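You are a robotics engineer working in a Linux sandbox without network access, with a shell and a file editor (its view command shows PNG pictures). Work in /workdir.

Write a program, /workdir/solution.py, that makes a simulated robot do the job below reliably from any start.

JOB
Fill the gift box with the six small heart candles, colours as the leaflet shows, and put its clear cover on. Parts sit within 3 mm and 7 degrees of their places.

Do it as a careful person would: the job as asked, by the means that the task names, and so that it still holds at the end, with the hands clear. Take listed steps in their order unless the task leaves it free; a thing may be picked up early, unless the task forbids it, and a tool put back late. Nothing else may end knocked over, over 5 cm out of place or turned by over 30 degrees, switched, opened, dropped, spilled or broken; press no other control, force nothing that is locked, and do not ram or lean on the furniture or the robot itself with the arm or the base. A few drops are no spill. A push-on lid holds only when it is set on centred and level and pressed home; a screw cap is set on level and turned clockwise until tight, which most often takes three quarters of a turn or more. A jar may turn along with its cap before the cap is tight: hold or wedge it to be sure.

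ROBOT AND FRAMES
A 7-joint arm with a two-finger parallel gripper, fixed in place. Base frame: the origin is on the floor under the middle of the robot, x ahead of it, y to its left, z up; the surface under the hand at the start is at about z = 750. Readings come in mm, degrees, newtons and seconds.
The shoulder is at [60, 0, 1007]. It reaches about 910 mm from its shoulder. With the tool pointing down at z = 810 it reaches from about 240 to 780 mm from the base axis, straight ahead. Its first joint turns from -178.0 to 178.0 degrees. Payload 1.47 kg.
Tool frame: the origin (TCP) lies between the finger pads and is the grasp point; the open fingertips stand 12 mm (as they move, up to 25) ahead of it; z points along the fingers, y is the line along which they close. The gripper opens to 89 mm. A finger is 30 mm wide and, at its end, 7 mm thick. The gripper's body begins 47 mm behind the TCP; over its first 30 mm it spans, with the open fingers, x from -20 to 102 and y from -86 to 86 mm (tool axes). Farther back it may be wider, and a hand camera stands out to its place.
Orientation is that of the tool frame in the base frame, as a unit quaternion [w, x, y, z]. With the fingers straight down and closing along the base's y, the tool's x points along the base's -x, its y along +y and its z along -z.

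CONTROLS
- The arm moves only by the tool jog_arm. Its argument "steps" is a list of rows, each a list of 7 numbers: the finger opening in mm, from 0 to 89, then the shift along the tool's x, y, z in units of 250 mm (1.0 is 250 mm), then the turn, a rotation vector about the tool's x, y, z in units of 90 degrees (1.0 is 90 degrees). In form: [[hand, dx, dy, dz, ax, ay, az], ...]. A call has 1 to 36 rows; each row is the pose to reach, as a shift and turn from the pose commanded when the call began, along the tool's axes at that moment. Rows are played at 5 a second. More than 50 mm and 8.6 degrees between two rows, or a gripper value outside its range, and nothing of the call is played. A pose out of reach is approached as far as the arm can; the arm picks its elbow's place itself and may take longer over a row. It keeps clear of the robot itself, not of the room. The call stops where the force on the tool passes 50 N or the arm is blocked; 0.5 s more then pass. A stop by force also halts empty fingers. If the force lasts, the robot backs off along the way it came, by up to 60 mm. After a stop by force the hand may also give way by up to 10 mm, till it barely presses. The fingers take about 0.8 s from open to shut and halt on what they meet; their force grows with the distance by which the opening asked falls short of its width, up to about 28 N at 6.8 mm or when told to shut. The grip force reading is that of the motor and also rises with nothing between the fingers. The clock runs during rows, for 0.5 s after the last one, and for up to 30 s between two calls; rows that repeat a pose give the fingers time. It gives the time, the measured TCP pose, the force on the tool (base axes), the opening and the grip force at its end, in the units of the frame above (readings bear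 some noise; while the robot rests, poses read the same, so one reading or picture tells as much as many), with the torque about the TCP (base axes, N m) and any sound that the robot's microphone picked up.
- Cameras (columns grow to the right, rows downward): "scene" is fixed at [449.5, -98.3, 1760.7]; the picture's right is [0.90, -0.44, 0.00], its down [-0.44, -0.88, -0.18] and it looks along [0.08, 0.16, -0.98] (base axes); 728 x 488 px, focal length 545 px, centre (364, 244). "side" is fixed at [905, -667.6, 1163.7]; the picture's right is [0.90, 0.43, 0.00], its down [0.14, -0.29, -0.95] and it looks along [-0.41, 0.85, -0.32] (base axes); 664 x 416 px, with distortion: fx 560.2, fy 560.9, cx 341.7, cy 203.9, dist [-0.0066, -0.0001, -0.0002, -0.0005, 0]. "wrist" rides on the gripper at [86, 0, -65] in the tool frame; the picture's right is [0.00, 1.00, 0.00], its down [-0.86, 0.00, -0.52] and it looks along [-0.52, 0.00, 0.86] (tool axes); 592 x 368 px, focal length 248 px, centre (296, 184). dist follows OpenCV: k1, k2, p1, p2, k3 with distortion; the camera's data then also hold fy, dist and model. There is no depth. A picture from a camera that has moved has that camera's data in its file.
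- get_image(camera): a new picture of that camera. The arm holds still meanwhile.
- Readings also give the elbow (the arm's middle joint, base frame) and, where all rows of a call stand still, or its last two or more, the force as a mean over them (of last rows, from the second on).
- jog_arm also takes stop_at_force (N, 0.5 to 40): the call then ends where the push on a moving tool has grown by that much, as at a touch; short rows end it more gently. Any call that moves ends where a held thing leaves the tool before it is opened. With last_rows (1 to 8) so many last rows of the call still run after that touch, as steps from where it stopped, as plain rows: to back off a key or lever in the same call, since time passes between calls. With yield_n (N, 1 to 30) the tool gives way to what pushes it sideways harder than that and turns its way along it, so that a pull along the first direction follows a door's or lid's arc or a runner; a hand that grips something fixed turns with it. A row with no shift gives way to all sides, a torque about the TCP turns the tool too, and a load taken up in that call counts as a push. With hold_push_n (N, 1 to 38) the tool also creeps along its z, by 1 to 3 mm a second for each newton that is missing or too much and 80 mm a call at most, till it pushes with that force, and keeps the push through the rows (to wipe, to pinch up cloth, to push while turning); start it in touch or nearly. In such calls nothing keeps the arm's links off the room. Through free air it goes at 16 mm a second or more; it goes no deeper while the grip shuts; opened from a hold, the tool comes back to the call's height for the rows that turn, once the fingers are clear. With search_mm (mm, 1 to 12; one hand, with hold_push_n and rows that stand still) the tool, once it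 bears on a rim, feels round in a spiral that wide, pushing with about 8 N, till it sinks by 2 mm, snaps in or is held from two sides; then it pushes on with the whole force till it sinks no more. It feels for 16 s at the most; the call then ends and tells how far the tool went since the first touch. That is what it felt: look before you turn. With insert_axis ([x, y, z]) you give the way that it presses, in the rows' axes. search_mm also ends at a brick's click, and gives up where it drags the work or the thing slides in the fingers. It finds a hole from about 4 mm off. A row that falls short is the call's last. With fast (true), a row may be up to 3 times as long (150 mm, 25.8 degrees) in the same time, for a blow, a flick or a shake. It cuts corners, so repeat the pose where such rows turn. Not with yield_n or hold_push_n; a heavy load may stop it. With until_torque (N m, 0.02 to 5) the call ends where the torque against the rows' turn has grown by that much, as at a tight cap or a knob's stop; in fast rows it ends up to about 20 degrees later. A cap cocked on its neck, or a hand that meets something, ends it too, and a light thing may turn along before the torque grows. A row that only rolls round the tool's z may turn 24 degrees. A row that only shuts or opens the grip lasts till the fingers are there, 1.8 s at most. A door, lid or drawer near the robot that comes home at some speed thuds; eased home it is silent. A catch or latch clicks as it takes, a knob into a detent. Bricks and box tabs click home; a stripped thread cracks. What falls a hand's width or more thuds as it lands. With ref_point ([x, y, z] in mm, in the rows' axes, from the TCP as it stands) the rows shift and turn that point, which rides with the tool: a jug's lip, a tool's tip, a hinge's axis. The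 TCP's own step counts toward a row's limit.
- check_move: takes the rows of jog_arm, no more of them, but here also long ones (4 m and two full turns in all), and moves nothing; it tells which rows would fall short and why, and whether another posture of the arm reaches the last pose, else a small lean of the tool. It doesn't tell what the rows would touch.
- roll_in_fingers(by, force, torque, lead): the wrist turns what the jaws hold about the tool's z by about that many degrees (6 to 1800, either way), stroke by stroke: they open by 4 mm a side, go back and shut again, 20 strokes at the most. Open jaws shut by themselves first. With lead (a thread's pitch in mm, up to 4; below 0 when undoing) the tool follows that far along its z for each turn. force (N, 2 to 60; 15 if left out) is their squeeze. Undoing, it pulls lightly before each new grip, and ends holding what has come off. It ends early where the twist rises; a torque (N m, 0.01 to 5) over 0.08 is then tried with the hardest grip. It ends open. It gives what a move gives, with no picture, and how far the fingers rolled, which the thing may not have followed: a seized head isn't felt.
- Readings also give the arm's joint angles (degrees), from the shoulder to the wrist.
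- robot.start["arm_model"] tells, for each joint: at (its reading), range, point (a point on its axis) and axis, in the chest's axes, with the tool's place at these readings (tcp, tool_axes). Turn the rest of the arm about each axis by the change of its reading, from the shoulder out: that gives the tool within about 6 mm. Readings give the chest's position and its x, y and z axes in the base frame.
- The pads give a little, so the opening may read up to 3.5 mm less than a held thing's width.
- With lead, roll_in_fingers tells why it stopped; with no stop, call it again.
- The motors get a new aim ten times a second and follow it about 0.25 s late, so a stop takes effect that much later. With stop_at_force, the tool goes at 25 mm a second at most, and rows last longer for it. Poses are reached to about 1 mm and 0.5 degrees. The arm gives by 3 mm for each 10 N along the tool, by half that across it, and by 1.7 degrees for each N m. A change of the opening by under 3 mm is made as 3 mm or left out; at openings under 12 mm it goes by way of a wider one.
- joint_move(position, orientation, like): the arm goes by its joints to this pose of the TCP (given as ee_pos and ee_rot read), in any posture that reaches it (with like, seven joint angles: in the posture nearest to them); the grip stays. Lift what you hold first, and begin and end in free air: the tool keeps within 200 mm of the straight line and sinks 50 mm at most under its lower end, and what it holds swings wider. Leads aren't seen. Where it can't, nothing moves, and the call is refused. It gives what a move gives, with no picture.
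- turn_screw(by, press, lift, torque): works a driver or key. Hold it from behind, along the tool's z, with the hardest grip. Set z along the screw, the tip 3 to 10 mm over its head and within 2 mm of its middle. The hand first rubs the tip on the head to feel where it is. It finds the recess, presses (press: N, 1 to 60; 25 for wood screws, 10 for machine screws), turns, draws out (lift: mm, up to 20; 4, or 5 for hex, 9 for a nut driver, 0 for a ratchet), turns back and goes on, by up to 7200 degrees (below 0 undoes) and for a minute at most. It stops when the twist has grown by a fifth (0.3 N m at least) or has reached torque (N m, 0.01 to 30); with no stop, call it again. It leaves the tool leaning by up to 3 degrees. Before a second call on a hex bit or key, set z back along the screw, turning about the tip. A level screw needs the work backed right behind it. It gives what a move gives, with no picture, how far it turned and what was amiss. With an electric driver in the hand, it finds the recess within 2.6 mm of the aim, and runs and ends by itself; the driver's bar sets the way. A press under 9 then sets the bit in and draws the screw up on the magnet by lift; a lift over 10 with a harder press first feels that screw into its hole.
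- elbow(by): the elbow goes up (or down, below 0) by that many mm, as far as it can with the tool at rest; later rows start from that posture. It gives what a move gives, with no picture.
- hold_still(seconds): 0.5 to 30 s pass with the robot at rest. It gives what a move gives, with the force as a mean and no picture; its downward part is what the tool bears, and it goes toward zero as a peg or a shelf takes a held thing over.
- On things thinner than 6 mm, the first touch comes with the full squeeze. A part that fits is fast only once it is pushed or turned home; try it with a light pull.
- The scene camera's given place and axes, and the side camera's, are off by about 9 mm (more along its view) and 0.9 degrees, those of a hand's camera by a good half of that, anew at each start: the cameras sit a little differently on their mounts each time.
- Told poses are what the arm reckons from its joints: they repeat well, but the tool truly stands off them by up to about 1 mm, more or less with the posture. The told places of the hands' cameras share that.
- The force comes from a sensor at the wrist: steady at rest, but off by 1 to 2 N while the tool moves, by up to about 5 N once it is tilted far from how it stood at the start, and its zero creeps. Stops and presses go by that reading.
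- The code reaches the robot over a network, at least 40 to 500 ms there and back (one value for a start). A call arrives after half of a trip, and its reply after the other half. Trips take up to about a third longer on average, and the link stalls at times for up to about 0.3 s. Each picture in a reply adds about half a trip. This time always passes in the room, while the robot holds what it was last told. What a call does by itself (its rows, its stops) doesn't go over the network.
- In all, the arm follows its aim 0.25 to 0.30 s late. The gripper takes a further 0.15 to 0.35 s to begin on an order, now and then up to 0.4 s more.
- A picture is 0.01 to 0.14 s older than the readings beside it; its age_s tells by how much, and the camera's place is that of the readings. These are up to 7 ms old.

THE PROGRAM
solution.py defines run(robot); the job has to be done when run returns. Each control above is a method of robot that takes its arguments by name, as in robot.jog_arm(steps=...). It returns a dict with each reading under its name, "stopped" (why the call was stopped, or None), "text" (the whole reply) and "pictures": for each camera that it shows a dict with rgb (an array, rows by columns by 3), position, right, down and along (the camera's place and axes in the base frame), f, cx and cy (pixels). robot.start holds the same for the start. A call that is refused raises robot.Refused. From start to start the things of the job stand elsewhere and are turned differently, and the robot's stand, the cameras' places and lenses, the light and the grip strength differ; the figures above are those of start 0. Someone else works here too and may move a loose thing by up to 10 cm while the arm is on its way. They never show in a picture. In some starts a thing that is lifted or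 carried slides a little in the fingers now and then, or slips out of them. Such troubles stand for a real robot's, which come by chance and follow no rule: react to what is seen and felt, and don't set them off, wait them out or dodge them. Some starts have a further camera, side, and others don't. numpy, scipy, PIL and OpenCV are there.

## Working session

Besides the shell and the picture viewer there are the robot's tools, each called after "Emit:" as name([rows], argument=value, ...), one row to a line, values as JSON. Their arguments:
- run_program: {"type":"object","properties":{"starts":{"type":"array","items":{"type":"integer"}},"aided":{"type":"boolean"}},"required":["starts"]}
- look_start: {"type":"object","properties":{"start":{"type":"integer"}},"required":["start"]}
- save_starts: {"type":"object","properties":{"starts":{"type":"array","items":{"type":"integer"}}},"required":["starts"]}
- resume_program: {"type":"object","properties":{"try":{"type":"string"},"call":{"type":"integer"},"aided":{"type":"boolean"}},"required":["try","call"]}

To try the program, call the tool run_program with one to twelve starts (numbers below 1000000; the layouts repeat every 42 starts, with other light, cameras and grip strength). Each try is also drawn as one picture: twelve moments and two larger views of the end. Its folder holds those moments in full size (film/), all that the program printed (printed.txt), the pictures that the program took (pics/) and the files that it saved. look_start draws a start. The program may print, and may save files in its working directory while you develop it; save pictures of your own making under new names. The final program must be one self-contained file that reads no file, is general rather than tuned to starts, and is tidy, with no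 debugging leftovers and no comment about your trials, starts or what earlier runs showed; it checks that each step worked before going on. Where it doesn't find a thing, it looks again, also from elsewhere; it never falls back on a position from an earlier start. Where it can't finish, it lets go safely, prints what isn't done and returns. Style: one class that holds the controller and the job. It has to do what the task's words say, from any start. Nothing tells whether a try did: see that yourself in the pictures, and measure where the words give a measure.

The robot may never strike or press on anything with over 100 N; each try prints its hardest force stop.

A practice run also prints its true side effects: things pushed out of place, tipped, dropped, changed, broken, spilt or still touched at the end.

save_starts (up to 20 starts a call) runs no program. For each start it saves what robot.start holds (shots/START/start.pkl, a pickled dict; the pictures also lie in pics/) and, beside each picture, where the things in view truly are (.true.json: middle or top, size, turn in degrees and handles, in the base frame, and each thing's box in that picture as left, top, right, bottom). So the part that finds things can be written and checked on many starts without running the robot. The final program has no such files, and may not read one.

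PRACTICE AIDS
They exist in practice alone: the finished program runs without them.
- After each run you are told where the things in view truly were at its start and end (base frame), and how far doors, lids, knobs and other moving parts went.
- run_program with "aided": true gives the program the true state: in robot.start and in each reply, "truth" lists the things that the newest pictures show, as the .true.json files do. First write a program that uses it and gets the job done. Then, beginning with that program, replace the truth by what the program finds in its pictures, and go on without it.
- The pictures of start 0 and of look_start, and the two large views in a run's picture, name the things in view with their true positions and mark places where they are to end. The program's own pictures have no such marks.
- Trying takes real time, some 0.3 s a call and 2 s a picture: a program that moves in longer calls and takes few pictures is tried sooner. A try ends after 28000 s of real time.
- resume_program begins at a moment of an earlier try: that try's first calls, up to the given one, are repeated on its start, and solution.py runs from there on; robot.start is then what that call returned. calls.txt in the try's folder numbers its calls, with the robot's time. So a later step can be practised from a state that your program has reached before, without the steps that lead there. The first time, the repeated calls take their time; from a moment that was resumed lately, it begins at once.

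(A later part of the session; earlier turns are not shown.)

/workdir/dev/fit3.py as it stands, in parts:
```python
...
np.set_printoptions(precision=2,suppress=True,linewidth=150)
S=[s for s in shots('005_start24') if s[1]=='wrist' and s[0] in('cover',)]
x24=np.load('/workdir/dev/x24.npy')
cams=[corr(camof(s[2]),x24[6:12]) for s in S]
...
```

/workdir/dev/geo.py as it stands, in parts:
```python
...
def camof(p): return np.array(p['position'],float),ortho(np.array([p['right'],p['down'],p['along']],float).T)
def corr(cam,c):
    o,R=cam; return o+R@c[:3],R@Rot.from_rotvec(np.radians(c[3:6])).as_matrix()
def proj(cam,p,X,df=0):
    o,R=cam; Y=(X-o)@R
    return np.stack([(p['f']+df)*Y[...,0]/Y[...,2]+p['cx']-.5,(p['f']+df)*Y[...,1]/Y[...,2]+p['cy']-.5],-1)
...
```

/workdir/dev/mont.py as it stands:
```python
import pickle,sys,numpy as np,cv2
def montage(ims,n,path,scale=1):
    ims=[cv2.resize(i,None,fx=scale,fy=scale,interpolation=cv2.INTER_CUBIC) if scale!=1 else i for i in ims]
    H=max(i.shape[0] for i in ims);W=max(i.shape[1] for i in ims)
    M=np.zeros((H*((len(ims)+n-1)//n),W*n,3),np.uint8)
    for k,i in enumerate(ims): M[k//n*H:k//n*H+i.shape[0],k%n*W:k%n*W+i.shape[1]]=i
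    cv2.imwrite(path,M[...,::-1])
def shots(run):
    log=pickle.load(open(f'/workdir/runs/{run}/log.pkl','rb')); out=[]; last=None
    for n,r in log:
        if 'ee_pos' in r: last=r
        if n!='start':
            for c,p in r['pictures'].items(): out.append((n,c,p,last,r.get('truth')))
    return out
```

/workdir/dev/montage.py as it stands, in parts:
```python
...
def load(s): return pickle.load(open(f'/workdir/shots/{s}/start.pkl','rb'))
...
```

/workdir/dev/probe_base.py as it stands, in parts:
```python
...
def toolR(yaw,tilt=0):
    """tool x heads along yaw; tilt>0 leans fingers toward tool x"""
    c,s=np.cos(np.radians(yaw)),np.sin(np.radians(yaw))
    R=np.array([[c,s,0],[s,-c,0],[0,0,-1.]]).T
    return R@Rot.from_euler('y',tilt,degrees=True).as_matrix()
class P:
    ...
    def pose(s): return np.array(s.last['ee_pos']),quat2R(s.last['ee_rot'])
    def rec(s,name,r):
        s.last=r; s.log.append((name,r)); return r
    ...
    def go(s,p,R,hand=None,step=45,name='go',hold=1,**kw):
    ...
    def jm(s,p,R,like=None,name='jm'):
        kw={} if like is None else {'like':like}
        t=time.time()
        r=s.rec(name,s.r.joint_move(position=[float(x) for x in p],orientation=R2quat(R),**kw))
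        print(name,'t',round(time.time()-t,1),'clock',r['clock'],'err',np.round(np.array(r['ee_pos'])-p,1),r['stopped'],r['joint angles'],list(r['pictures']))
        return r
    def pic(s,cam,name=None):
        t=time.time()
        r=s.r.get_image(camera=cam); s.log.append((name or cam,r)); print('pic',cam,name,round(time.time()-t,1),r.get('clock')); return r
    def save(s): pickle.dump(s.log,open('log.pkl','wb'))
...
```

View /workdir/dev/v/a.png

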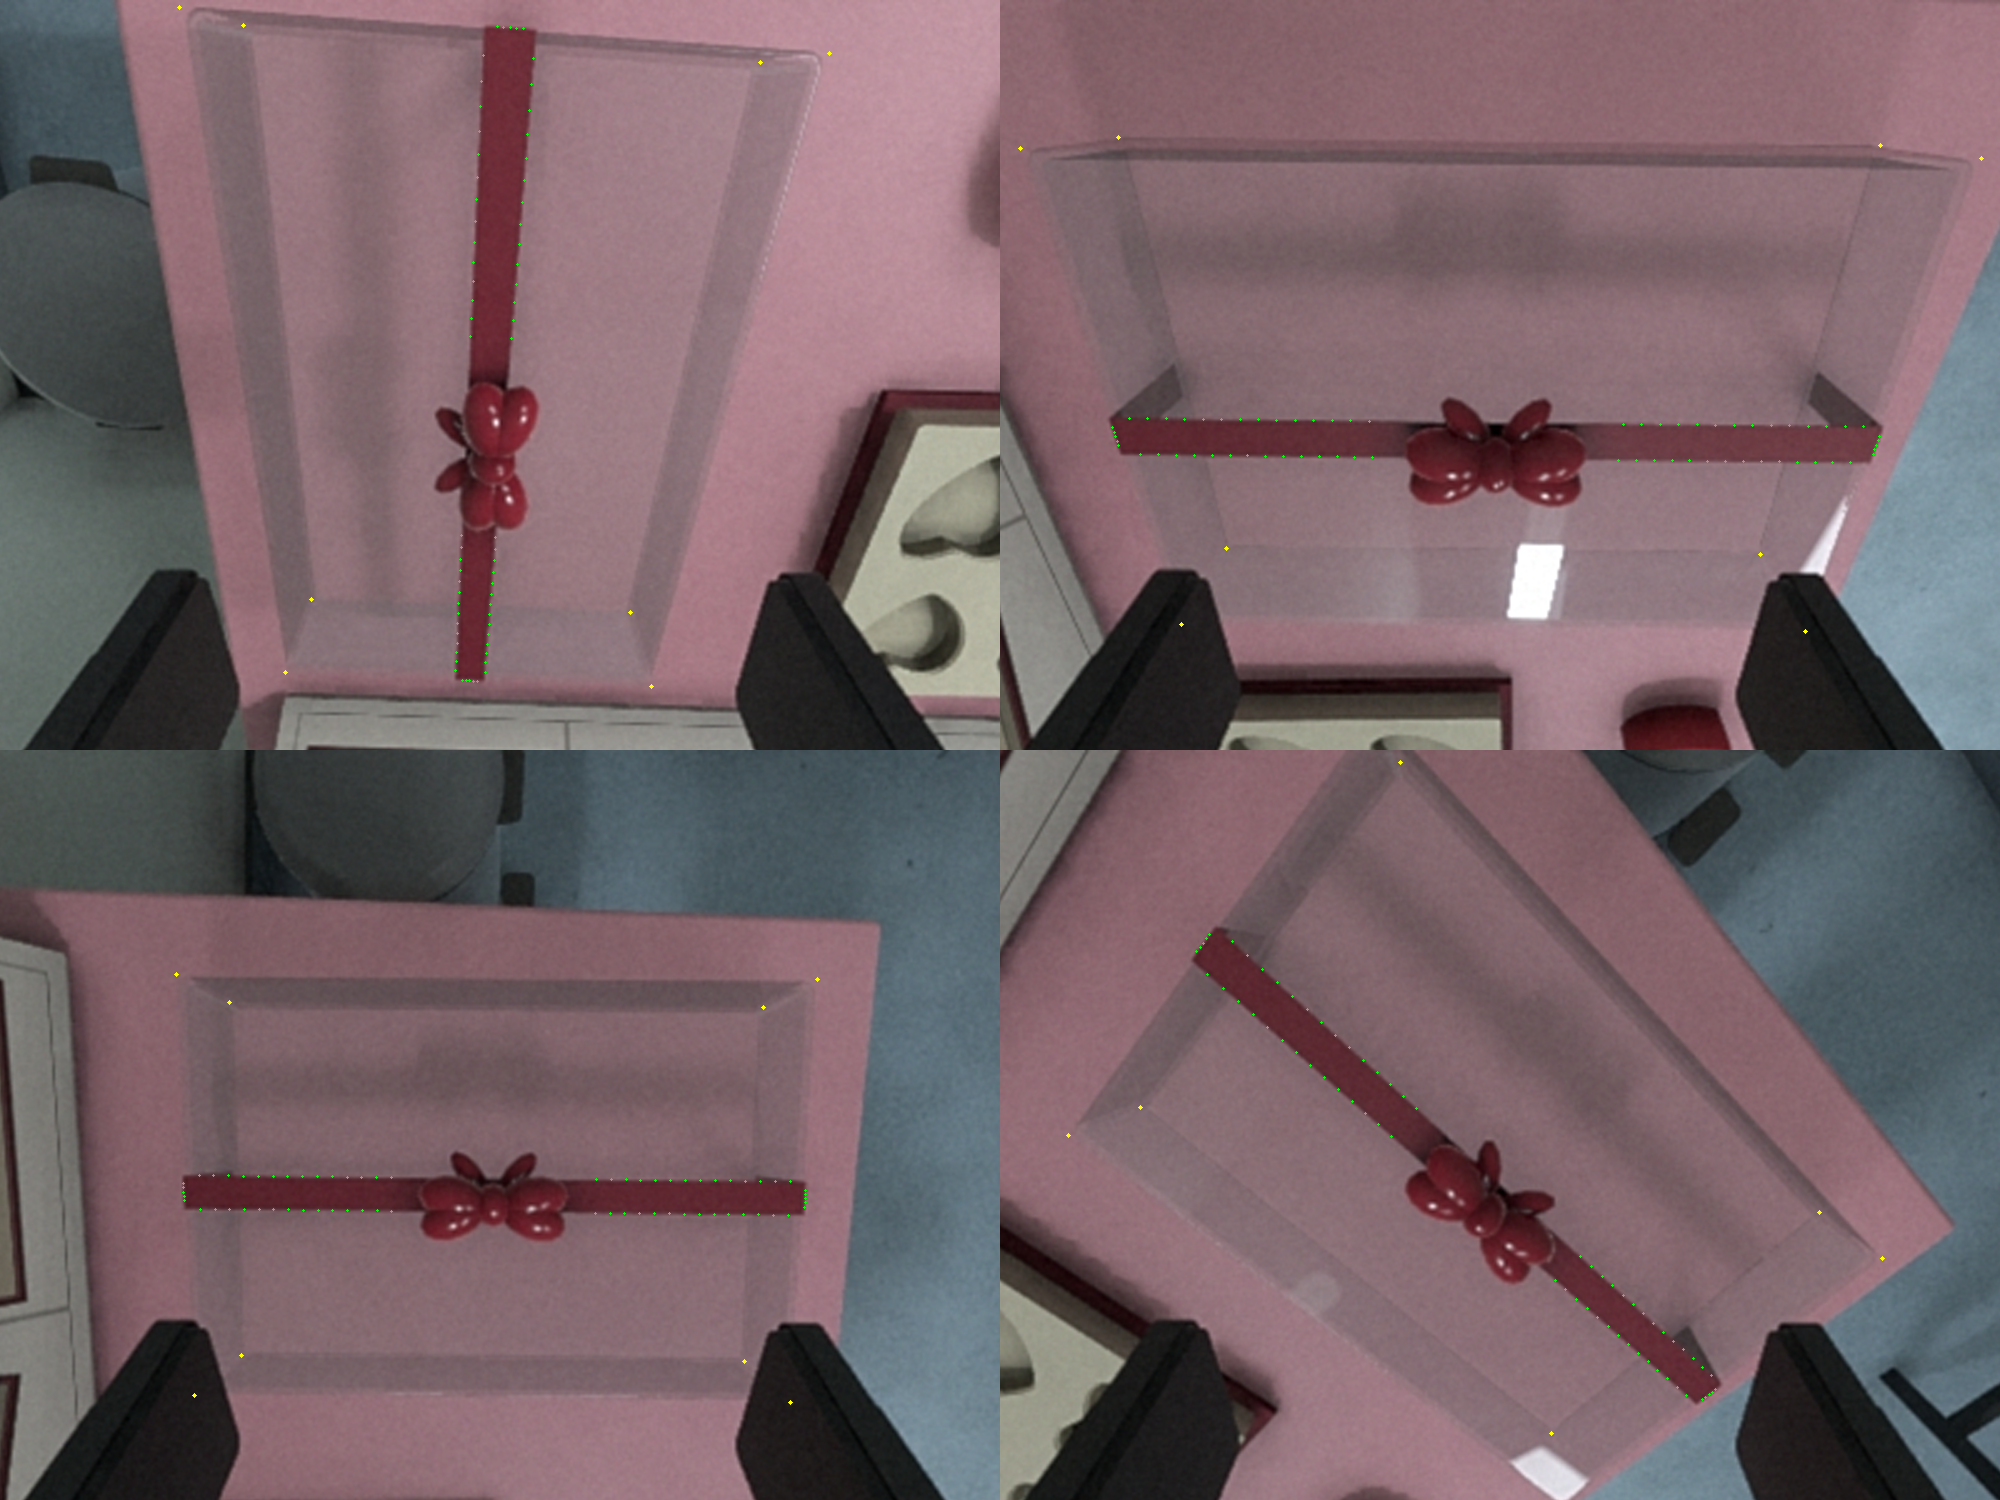

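View /workdir/dev/v/b.png

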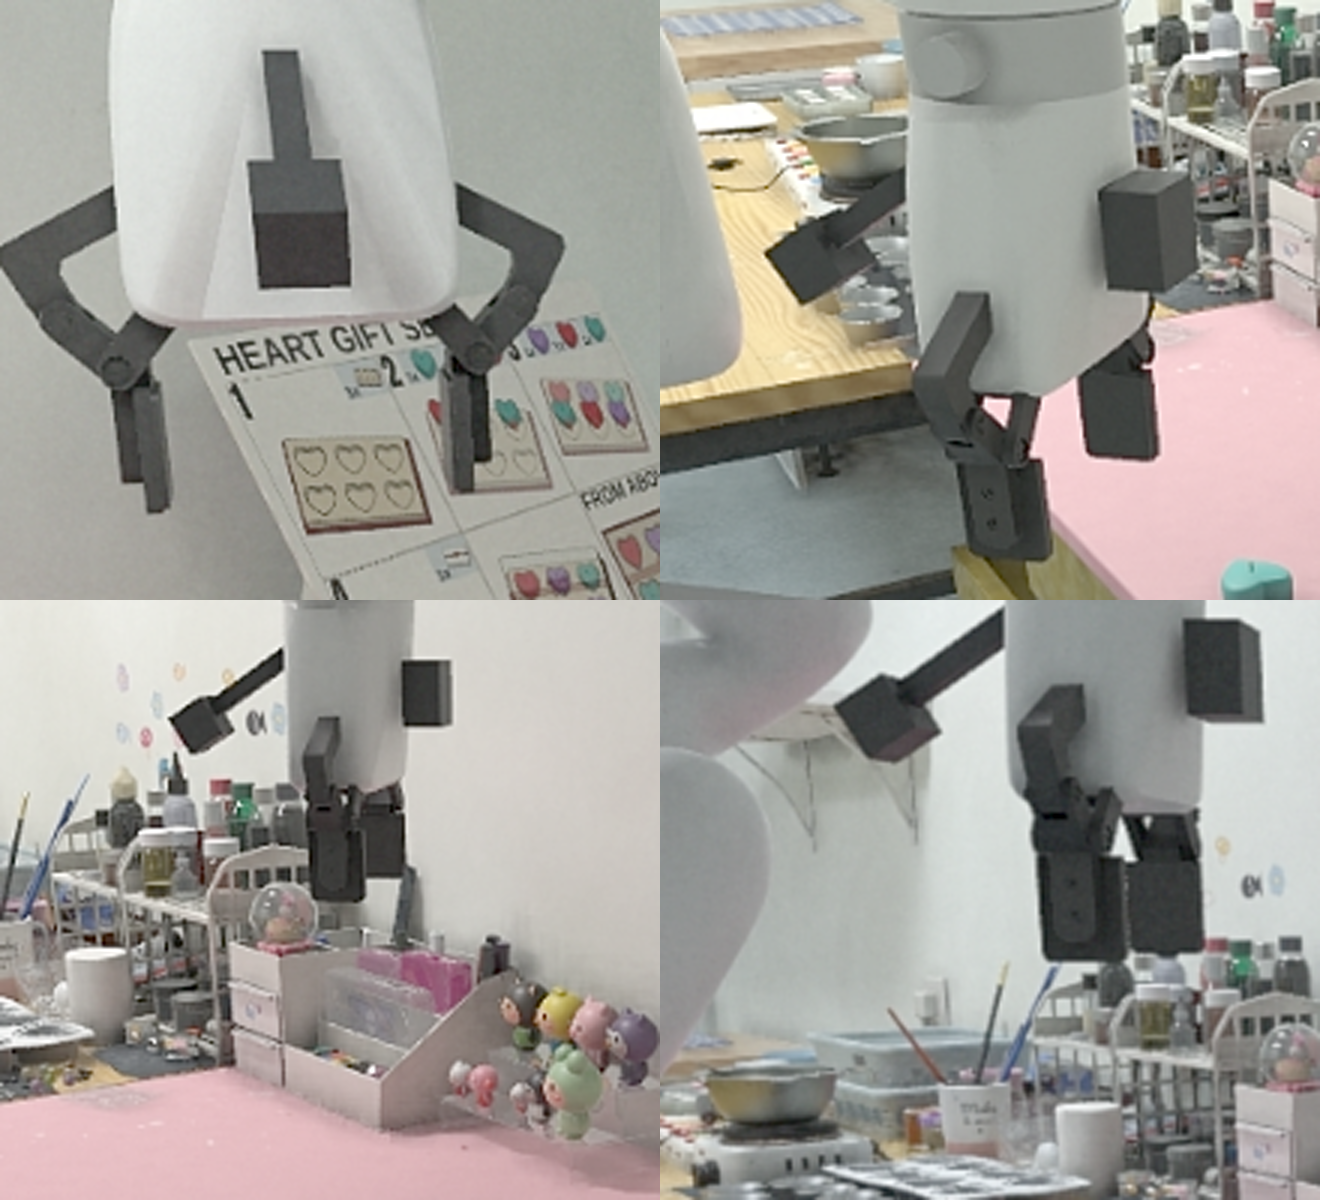

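View /workdir/dev/v/c.png

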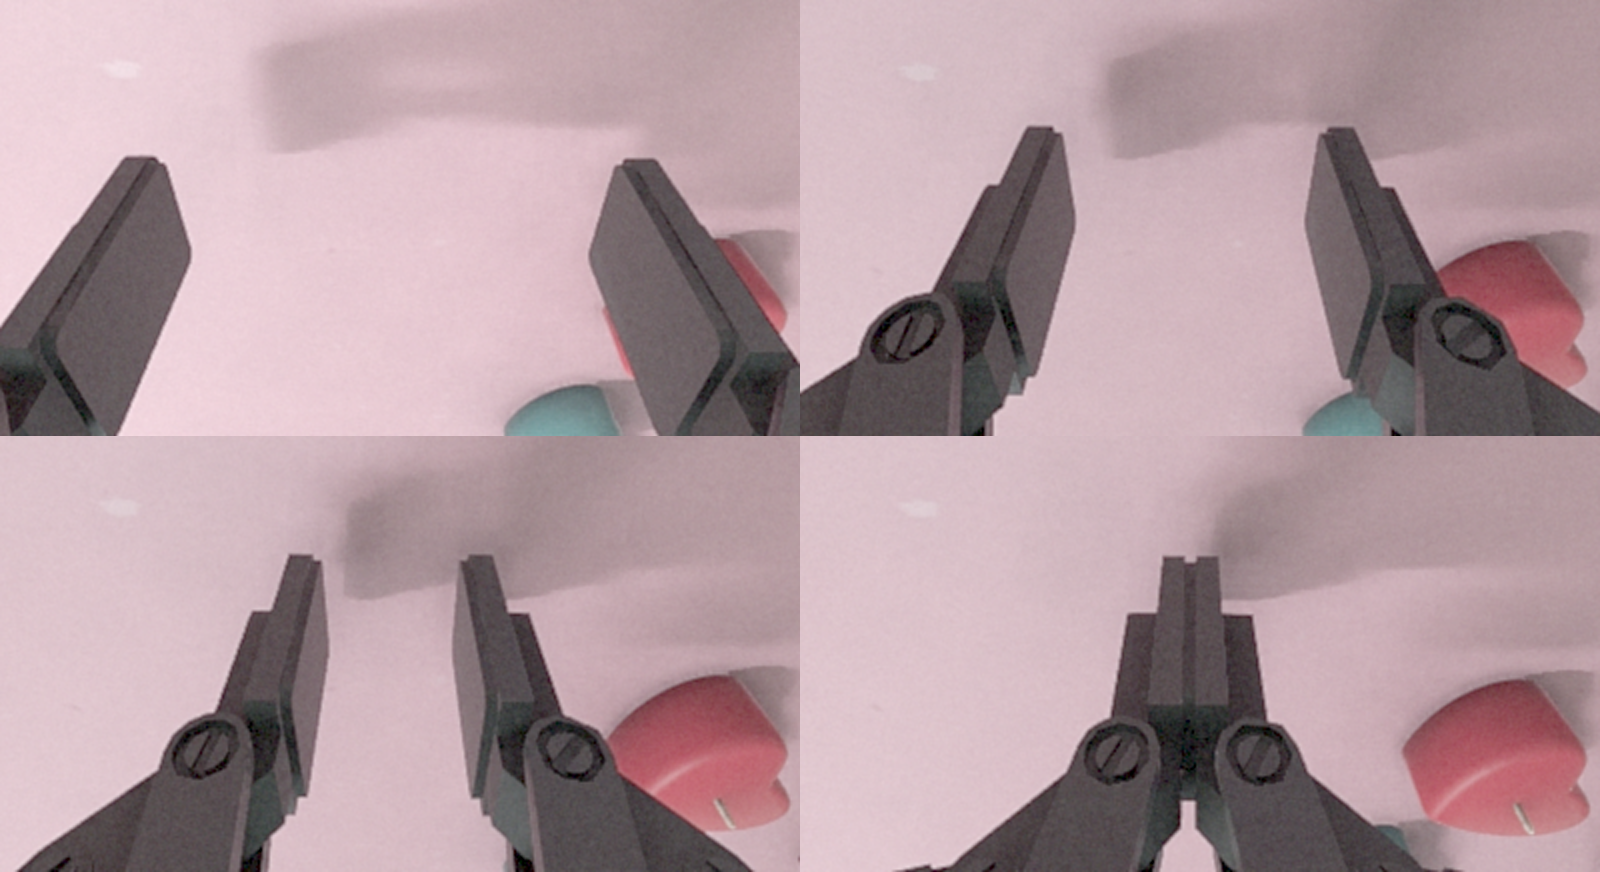

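```bash
cd /workdir; cp dev/probe_base.py solution.py; cat >> solution.py <<'E'
def tr(s,n,r=None):
    r=s.pic('wrist',n)
    print('TRUTH',n,[(t['name'][:12],t['centre'],t.get('yaw'),t.get('tilt'),t['foot_top_z']) for t in r['truth'] if 'cover' in t['name'] or 'heart gift' in t['name'] or 'red' in t['name']])
def run(robot):
    s=P(robot)
    try:
        s.jm([450,50,950],toolR(0),like=[0,0,0,100,0,80,0])
        # candle
        c=np.array([416.9,265.9]); cy=-111.1; by=-41.41; b=np.array([545.3,133.2])
        def rz(a): a=np.radians(a); return np.array([[np.cos(a),-np.sin(a)],[np.sin(a),np.cos(a)]])
        g=c+rz(cy)@[0,6]; R=toolR(cy+90)
        s.go([*g,830],R,hand=60); tr(s,'pre')
        s.go([*g,750+14+23.4],R,step=15)
        s.go([*g,750+14+23.4],R,hand=30,hold=5); tr(s,'grip')
        s.go([*g,830],R); tr(s,'lift')
        g=b+rz(by)@[-70,34-.3+6]; R=toolR(by+90)
        s.go([*g,830],R); tr(s,'over')
        s.go([*g,769+14+23.4+4],R,step=15); tr(s,'near')
        s.go([*g,769+23.4-4],R,step=2,stop_at_force=4,name='insert'); print(s.last['text']); tr(s,'in')
        s.go(s.pose()[0],R,hand=56,hold=4); tr(s,'rel')
        s.go([*g,860],R); tr(s,'up')
        s.go([*g,780],R,hand=0,hold=0,step=3,stop_at_force=3,name='touchtop') if 0 else None
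        # cover across
        c=np.array([693.2,-93.1]); cy=46.7
        R=toolR(cy); s.go([*c,870],R,hand=50); tr(s,'cpre')
        s.go([*c,792+3+24.5],R,step=15)
        s.go([*c,792+3+24.5],R,hand=0,hold=6); tr(s,'cgrip')
        s.go([*c,860],R); tr(s,'clift'); s.pic('side','clift'); print(robot.hold_still(seconds=1)['text'])
        s.go([*c,810],R,step=4,stop_at_force=4); s.go(s.pose()[0],R,hand=65,hold=4); s.go([*c,870],R); tr(s,'crel')
        R=toolR(cy-90); s.go([*c,870],R,hand=65); tr(s,'cpre')
        s.go([*c,792+3+23],R,step=15)
        s.go([*c,792+3+23],R,hand=20,hold=6); tr(s,'cgrip')
        s.go([*c,885],R); tr(s,'clift'); s.pic('side','clift')
        R=toolR(by-90)
        s.go([*b,885],R); tr(s,'cover')
        s.go([*b,818+19+5],R,step=15); tr(s,'cnear')
        s.go([*b,815],R,step=2,stop_at_force=5,name='insert'); print(s.last['text']); tr(s,'cin')
        s.go(s.pose()[0],R,hand=65,hold=4); s.go([*b,900],R); tr(s,'cup')
        s.pic('side');s.pic('scene')
    finally:
        s.save()
E
```

```text
(no output)
```

Emit:
run_program(starts=[24], aided=true)

```text
start 24: the program ran to its end; ended at 66 s after 50 calls; force stops 0; side effects: none; picture: runs/006_start24/film.png
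truly, at the start (base frame, mm): heart gift box middle [545.0, 134.0, 759.0], turned -41.0 degrees; small red heart candle middle [495.0, -34.0, 762.0], turned -1.0 degrees; small purple heart candle middle [497.0, 415.0, 762.0], turned 94.0 degrees; small teal heart candle middle [425.0, 42.0, 762.0], turned -172.0 degrees; small teal heart candle middle [341.0, 225.0, 762.0], turned -111.0 degrees; small red heart candle middle [416.0, 267.0, 762.0], turned -111.0 degrees; small purple heart candle middle [315.0, 114.0, 762.0], turned 39.0 degrees; clear gift box cover middle [693.0, -92.0, 780.0], turned 47.0 degrees; gift box leaflet middle [790.0, 183.0, 883.0], turned -43.0 degrees
truly, at the end (base frame, mm): heart gift box middle [545.0, 134.0, 759.0], turned -41.0 degrees; small red heart candle middle [495.0, -34.0, 762.0], turned -1.0 degrees; small purple heart candle middle [497.0, 415.0, 762.0], turned 94.0 degrees; small teal heart candle middle [425.0, 42.0, 762.0], turned -172.0 degrees; small teal heart candle middle [341.0, 225.0, 762.0], turned -111.0 degrees; small red heart candle middle [515.0, 204.0, 771.0], turned -41.0 degrees; small purple heart candle middle [315.0, 114.0, 762.0], turned 39.0 degrees; clear gift box cover middle [545.0, 133.0, 785.0], turned -42.0 degrees; gift box leaflet middle [790.0, 183.0, 883.0], turned -43.0 degrees; toy frog middle [459.0, 534.0, 814.0], turned -59.0 degrees; toy owl middle [503.0, 575.0, 846.0], turned -59.0 degrees
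4.0, 759.0], -41.0, 0, [750.0, 769.0]), ('small red he', [495.0, -34.0, 762.0], -1.0, 0, [750.0, 774.0]), ('small red he', [515.0, 204.0, 771.0], -41.0, 0, [759.0, 783.0]), ('clear gift b', [545.0, 133.0, 846.0], -42.0, 0, [816.0, 877.0])]
go 4 t 1.9 clock 57.8 err [-0.1  0.1  0.2] [ 0.2  -0.16 -0.08] None F [0.0, 0.0, -1.4] w 50.0 27.5 [27.6, 15.8, -12.7, 119.4, 4.8, 44.9, 143.4] []
pic wrist cnear 0.8 None
TRUTH cnear [('heart gift b', [545.0, 134.0, 759.0], -41.0, 0, [750.0, 769.0]), ('small red he', [495.0, -34.0, 762.0], -1.0, 0, [750.0, 774.0]), ('small red he', [515.0, 204.0, 771.0], -41.0, 0, [759.0, 783.0]), ('clear gift b', [545.0, 133.0, 804.0], -42.0, 0, [774.0, 835.0])]
insert 15 t 4.1 clock 61.6 err [ 0.8 -0.1  8.1] [ 0.15 -0.06 -0.08] stopped in row 13: the force on the tool changed by as much as was asked; the commanded pose now lies on the row's line, as far along as the tool got F [0.5, 0.0, 0.0] w 50.0 27.9 [27.3, 18.1, -12.4, 119.8, 5.7, 42.5, 142.7] []
clock: 61.6
ee_pos: [546.1, 133.1, 823.1]
ee_rot: [0.001, -0.412, 0.911, -0.001]
contact_force: [0.5, 0.0, 0.0]
wrist_torque: [0.06, 0.2, -0.01]
grip_width: 50.0
finger_force: 27.9
joint angles: [27.3, 18.1, -12.4, 119.8, 5.7, 42.5, 142.7]
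elbow: [189.0, 53.9, 1270.0]
joints allow a turn about the tool's z of: [70.0, -360.0]
chest position: [0.0, 0.0, 1006.9]
chest axes: [[1.0, 0.0, 0.0], [0.0, 1.0, 0.0], [0.0, 0.0, 1.0]]
stopped in row 13: the force on the tool changed by as much as was asked; the commanded pose now lies on the row's line, as far along as the tool got
pic wrist cin 0.8 None
TRUTH cin [('heart gift b', [545.0, 134.0, 759.0], -41.0, 0, [750.0, 769.0]), ('small red he', [495.0, -34.0, 762.0], -1.0, 0, [750.0, 774.0]), ('small red he', [515.0, 204.0, 771.0], -41.0, 0, [759.0, 782.0]), ('clear gift b', [545.0, 133.0, 785.0], -42.0, 0, [755.0, 815.0])]
go 5 t 1.8 clock 63.7 err [0. 0. 0.] [ 0.15 -0.06 -0.08] None F [0.1, -0.1, 0.0] w 64.4 0.1 [27.3, 18.1, -12.4, 119.8, 5.7, 42.5, 142.7] []
go 3 t 1.1 clock 65.1 err [-0.3  0.2  0.1] [-0.45  0.17  0.18] None F [0.0, -0.1, -0.2] w 64.4 0.1 [27.9, 10.9, -13.3, 115.2, 3.3, 54.6, 144.6] []
pic wrist cup 0.5 None
TRUTH cup [('heart gift b', [545.0, 134.0, 759.0], -41.0, 0, [750.0, 769.0]), ('small red he', [495.0, -34.0, 762.0], -1.0, 0, [750.0, 774.0]), ('small red he', [515.0, 204.0, 771.0], -41.0, 0, [759.0, 782.0]), ('clear gift b', [545.0, 133.0, 785.0], -42.0, 0, [755.0, 815.0])]
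pic side None 0.7 None
pic scene None 0.7 None
```

```bash
cd /workdir; python3 - <<'E'
import sys; sys.path.insert(0,'dev')
from mont import *
S=shots('006_start24')
for m,c,p,l,t in S:
    if c!='wrist': continue
    x=[q for q in t if ('cover' in q['name'] if m[0]=='c' else 'red' in q['name'])][-1]
    print(m,l['ee_pos'],l['contact_force'],l['grip_width'],l['finger_force'],x['centre'],x['yaw'],x['tilt'],x['foot_top_z'])
montage([p['rgb'] for m,c,p,l,t in S if c=='wrist' and m in('pre','grip','lift','over','near','in','up','cgrip','clift','cover','cnear','cin','cup')],3,'dev/v/a.png')
E
```

```text
pre [422.8, 263.6, 829.0] [-0.1, -0.1, -0.2] 60.0 0.1 [416.0, 267.0, 762.0] -111.0 0 [750.0, 774.0]
grip [422.6, 264.2, 787.8] [-0.2, 0.2, 0.3] 46.8 28.0 [417.0, 267.0, 762.0] -111.0 0 [750.0, 774.0]
lift [422.4, 263.4, 829.7] [0.0, 0.1, -0.6] 46.8 28.2 [416.0, 266.0, 804.0] -111.0 1 [791.0, 816.0]
over [519.5, 209.8, 830.6] [-0.1, 0.1, -0.5] 46.8 27.7 [515.0, 205.0, 804.0] -41.0 0 [792.0, 816.0]
near [518.4, 209.7, 809.8] [-0.1, 0.0, -0.4] 46.8 27.7 [514.0, 205.0, 784.0] -41.0 0 [772.0, 796.0]
in [519.5, 208.7, 796.7] [0.1, 0.0, 0.3] 46.8 28.0 [515.0, 204.0, 771.0] -41.0 0 [759.0, 783.0]
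rel [519.4, 208.8, 796.6] [0.0, -0.1, 0.0] 56.4 0.2 [515.0, 204.0, 771.0] -41.0 0 [759.0, 783.0]
up [518.7, 210.0, 860.8] [0.0, 0.0, 0.0] 56.4 0.0 [515.0, 204.0, 771.0] -41.0 0 [759.0, 783.0]
cpre [693.6, -93.7, 869.2] [0.1, 0.2, 0.1] 50.4 0.0 [693.0, -92.0, 780.0] 47.0 0 [750.0, 810.0]
cgrip [693.4, -93.0, 819.2] [-0.3, -0.2, 0.0] 28.4 28.0 [694.0, -93.0, 780.0] 47.0 0 [750.0, 810.0]
clift [693.4, -92.7, 860.5] [0.0, 0.0, -1.6] 28.4 28.5 [694.0, -93.0, 821.0] 47.0 0 [790.0, 852.0]
crel [693.2, -92.7, 870.0] [-0.1, 0.1, 0.0] 65.2 0.1 [695.0, -94.0, 780.0] 47.0 0 [750.0, 810.0]
cpre [693.4, -93.1, 870.2] [0.0, 0.0, 0.0] 64.8 0.1 [695.0, -94.0, 780.0] 47.0 0 [750.0, 810.0]
cgrip [693.9, -93.6, 818.4] [0.0, -0.1, 0.0] 50.0 28.1 [695.0, -94.0, 780.0] 47.0 0 [750.0, 811.0]
clift [692.6, -93.0, 885.8] [-0.3, 0.1, -1.3] 50.0 27.6 [694.0, -93.0, 848.0] 47.0 0 [817.0, 878.0]
cover [545.9, 133.6, 883.4] [-0.1, -0.1, -1.5] 50.0 28.0 [545.0, 133.0, 846.0] -42.0 0 [816.0, 877.0]
cnear [545.2, 133.3, 842.2] [0.0, 0.0, -1.4] 50.0 27.5 [545.0, 133.0, 804.0] -42.0 0 [774.0, 835.0]
cin [546.1, 133.1, 823.1] [0.5, 0.0, 0.0] 50.0 27.9 [545.0, 133.0, 785.0] -42.0 0 [755.0, 815.0]
cup [545.0, 133.4, 900.1] [0.0, -0.1, -0.2] 64.4 0.1 [545.0, 133.0, 785.0] -42.0 0 [755.0, 815.0]
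```

View /workdir/dev/v/a.png

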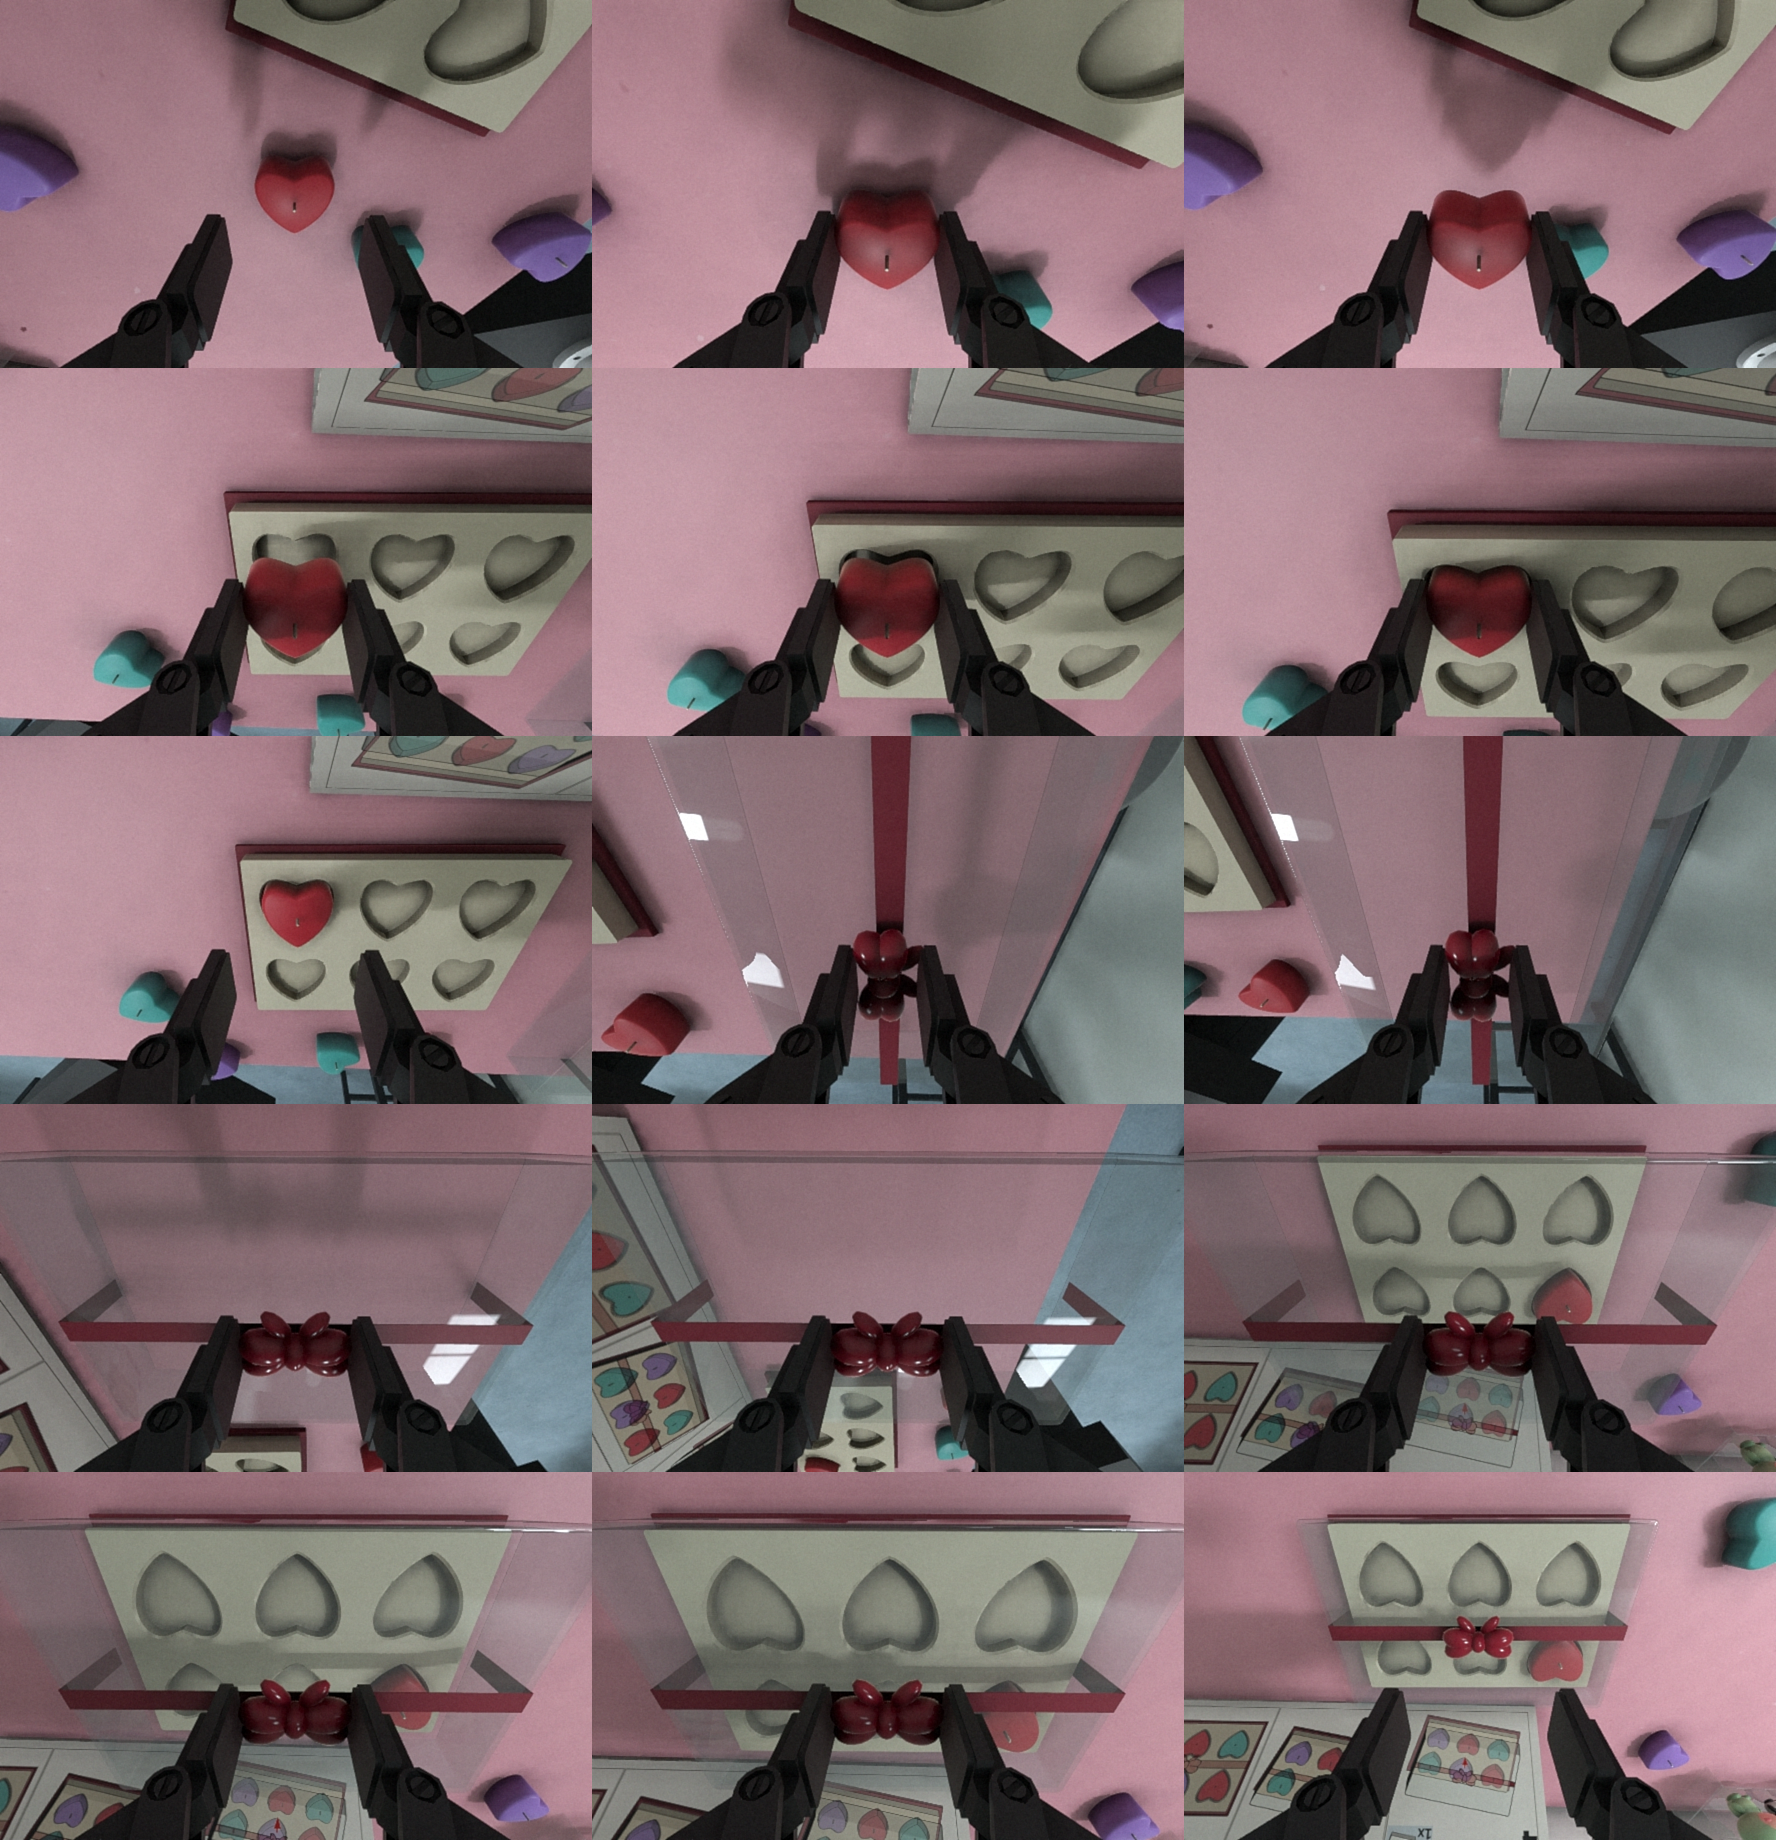

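```bash
cd /workdir; cat > dev/fit4.py <<'E'
import sys; sys.path.insert(0,'/workdir/dev')
from mont import *; from geo import *
from scipy.optimize import minimize
np.set_printoptions(precision=2,suppress=True,linewidth=150)
A=shots('005_start24'); S=[s for s in A if s[1]=='wrist']
x24=np.load('/workdir/dev/x24.npy')
use=[0,1,2,5,6,7,8,17,18]
cams=[corr(camof(s[2]),x24[6:12]) for s in S]
def plane(x,g):
    R=Rz(x[1]); o=np.array([790,183,750])+R@[0,x[0],0]; up=R@[0,np.cos(np.radians(x[2])),np.sin(np.radians(x[2]))]
    return o+g[1][...,None]*R[:,0]+g[0][...,None]*up
def rect(x,g,cam,p,im):
    X=plane(x,g); u=proj(cam,p,X).astype(np.float32); u[((X-cam[0])@cam[1][:,2])<1]=-9
    return cv2.remap(im,u[...,0],u[...,1],cv2.INTER_LINEAR,borderValue=0)
g=np.mgrid[140:0:-1.,-205:205:1.]
for sg in(5,2,1):
    IM={i:cv2.GaussianBlur(S[i][2]['rgb'][...,1].astype(np.float32),(0,0),sg)+1 for i in use}
    def cost(x):
        r=np.array([rect(x,g,cams[i],S[i][2],IM[i]) for i in use]); m=r>35
        r=np.log(r+1); r=r-np.array([cv2.blur(a*k,(31,31))/(cv2.blur(k.astype(np.float32),(31,31))+1e-3) for a,k in zip(r,m)])
        m=np.array([cv2.erode(k.astype(np.uint8),np.ones((9,9))) for k in m])>0
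        r=np.clip(r,-.3,.3)*m
        return -((r.sum(0)**2).sum()-(r**2).sum())/((r**2).sum(0)*(m.sum(0)-1)).sum()
    x=np.array([-96,-43,56.]) if sg==5 else x
    r=minimize(cost,x,method='Nelder-Mead',options=dict(initial_simplex=x+np.vstack([np.zeros(3),np.diag([3,1,2])]),xatol=.05,fatol=1e-4)); x=r.x; print(x,r.fun)
g=np.mgrid[340:-20:-.5,-230:230:.5]
r=np.array([rect(x,g,cams[i],S[i][2],S[i][2]['rgb']) for i in use]).astype(float); r[r.max(-1)<45]=np.nan
im=np.nan_to_num(np.nanmedian(r,0)).astype(np.uint8)
sd=[s for s in A if s[1]=='side'][0][2]
im2=rect(x,g,camof(sd),sd,sd['rgb'])
for I in(im,im2):
    for a in range(-200,201,50): cv2.line(I,((a+230)*2,700),((a+230)*2,720),(0,255,0)); cv2.putText(I,str(a),((a+230)*2+2,715),0,.4,(0,255,0))
    for a in range(0,340,50): cv2.line(I,(0,(340-a)*2),(20,(340-a)*2),(0,255,0)); cv2.putText(I,str(a),(2,(340-a)*2-2),0,.4,(0,255,0))
montage([im,im2],2,'/workdir/dev/v/a.png')
E
python3 dev/fit4.py 2>&1 | grep -v -i warn
```

```text
  im=np.nan_to_num(np.nanmedian(r,0)).astype(np.uint8)
[-101.54  -42.89   58.7 ] -0.6077209943808998
[-99.94 -42.99  59.93] -0.7958698737489909
[-100.03  -42.99   59.86] -0.8473919933056064
```

View /workdir/dev/v/a.png

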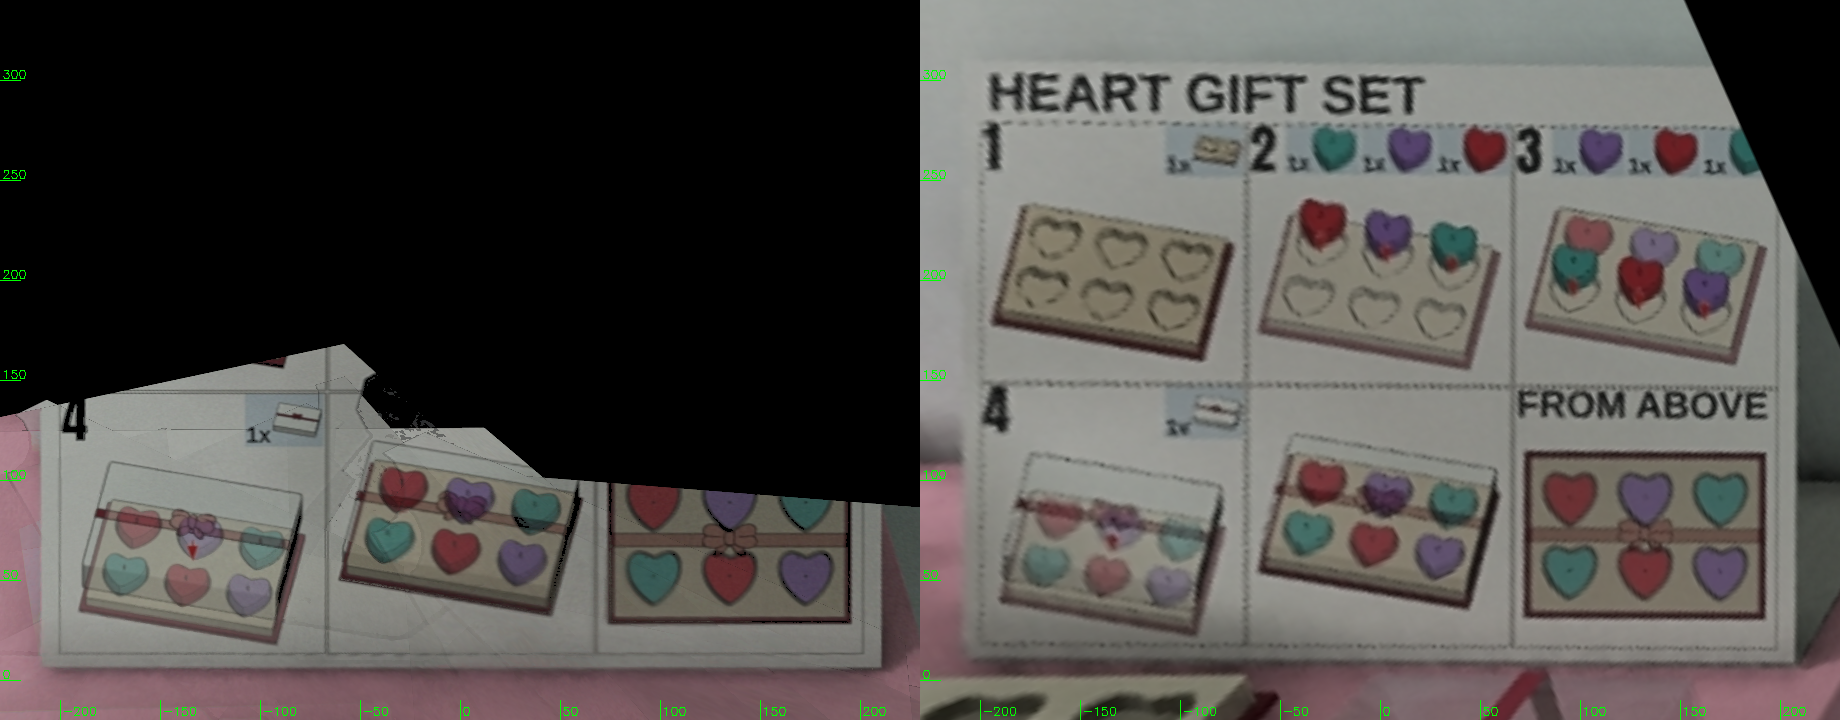

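```bash
cd /workdir; cp dev/probe_base.py solution.py; cat >> solution.py <<'E'
def tip(w): return np.interp(w,[0,15,30,45,55,70,89],[24.3,25,25,23.4,22.1,18.7,12.3])
def th(r,n,k=0):
    t=[t for t in r['truth'] if n in t['name']][k]; return t
def sh(t): return t['centre'],t['yaw'],t['tilt']
def rz(a): a=np.radians(a); return np.array([[np.cos(a),-np.sin(a)],[np.sin(a),np.cos(a)]])
def run(robot):
    s=P(robot)
    try:
        s.jm([450,250,900],toolR(30),like=[20,0,0,100,0,80,0])
        p0,R0=s.pose(); c=np.zeros(3); rng=np.random.default_rng(0)
        for d in [[0,0,20]]*3+[[0,0,-20]]*3+[[1,0,0]]*4+[[0,.5,0]]*4+[[0,0,2]]*4+[[0,0,0]]*2+[[.3,0,0]]*4+[[30,0,0],[-30,0,0]]*2:
            d=np.array(d,float); c+=d
            r=s.rec('e',robot.jog_arm(steps=[[89,*[float(x) for x in d/250],0,0,0]]*2))
            print('E',d,np.round(R0.T@(np.array(r['ee_pos'])-p0)-c,1),r['ee_rot'])
        r=s.pic('scene')
        for gam,tilt in [(60,0),(45,0),(30,0),(15,0),(0,0),(90,20),(110,30),(130,20)]:
            t=th(r,'purple',0); c=np.array(t['centre'][:2]); cy=t['yaw']
            R=toolR(cy+gam-180,tilt); g=c+rz(cy)@[0,2]
            low=np.array([15,0,tip(46)]); con=np.array([0 if tilt==0 else 6,0,tip(46)-4])
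            p=np.r_[g,0]-R@con; p[2]=750+11-(R@np.array([-15,0,tip(46)]))[2]
            con=np.array([0 if tilt==0 else -6,0,tip(46)-4]); p[:2]=g-(R@con)[:2]
            s.go(p+[0,0,45],R,hand=60); s.go(p,R,step=15); s.go(p,R,hand=30,hold=4); r=s.pic('wrist','g')
            print('G',gam,tilt,sh(t),'->',sh(th(r,'purple',0)),s.last['grip_width'])
            s.go(p+[0,0,30],R); r=s.pic('wrist','l'); print('   lift',sh(th(r,'purple',0)))
            s.go(p+[0,0,-2],R,step=4,stop_at_force=3); s.go(s.pose()[0],R,hand=58,hold=3); s.go(p+[0,0,45],R); r=s.pic('wrist','r'); print('   rel',sh(th(r,'purple',0)))
        s.go([500,100,900],toolR(0))
        for gam,tilt in [(-90,30),(-90,50),(0,45),(-70,0),(-20,0),(-45,30)]:
            t=th(r,'cover',0); c=np.array(t['centre'][:2]); cy=t['yaw']
            R=toolR(cy+gam,tilt); w=50 if abs(gam)>30 else 28
            p=np.zeros(3); p[2]=792+2-(R@np.array([-15,0,tip(w)]))[2]
            con=np.array([0 if tilt==0 else -7,0,tip(w)-7]); p[:2]=c-(R@con)[:2]
            s.go(p+[0,0,45],R,hand=w+16); s.go(p,R,step=15); s.go(p,R,hand=10,hold=5); r=s.pic('wrist','g')
            print('C',gam,tilt,sh(t),'->',sh(th(r,'cover',0)),s.last['grip_width'])
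            s.go(p+[0,0,30],R); r=s.pic('wrist','l'); print('   lift',sh(th(r,'cover',0)))
            s.go(p+[0,0,-2],R,step=4,stop_at_force=3); s.go(s.pose()[0],R,hand=w+14,hold=3); s.go(p+[0,0,45],R); r=s.pic('wrist','r'); print('   rel',sh(th(r,'cover',0)))
    finally:
        s.save()
E
```

```text
(no output)
```

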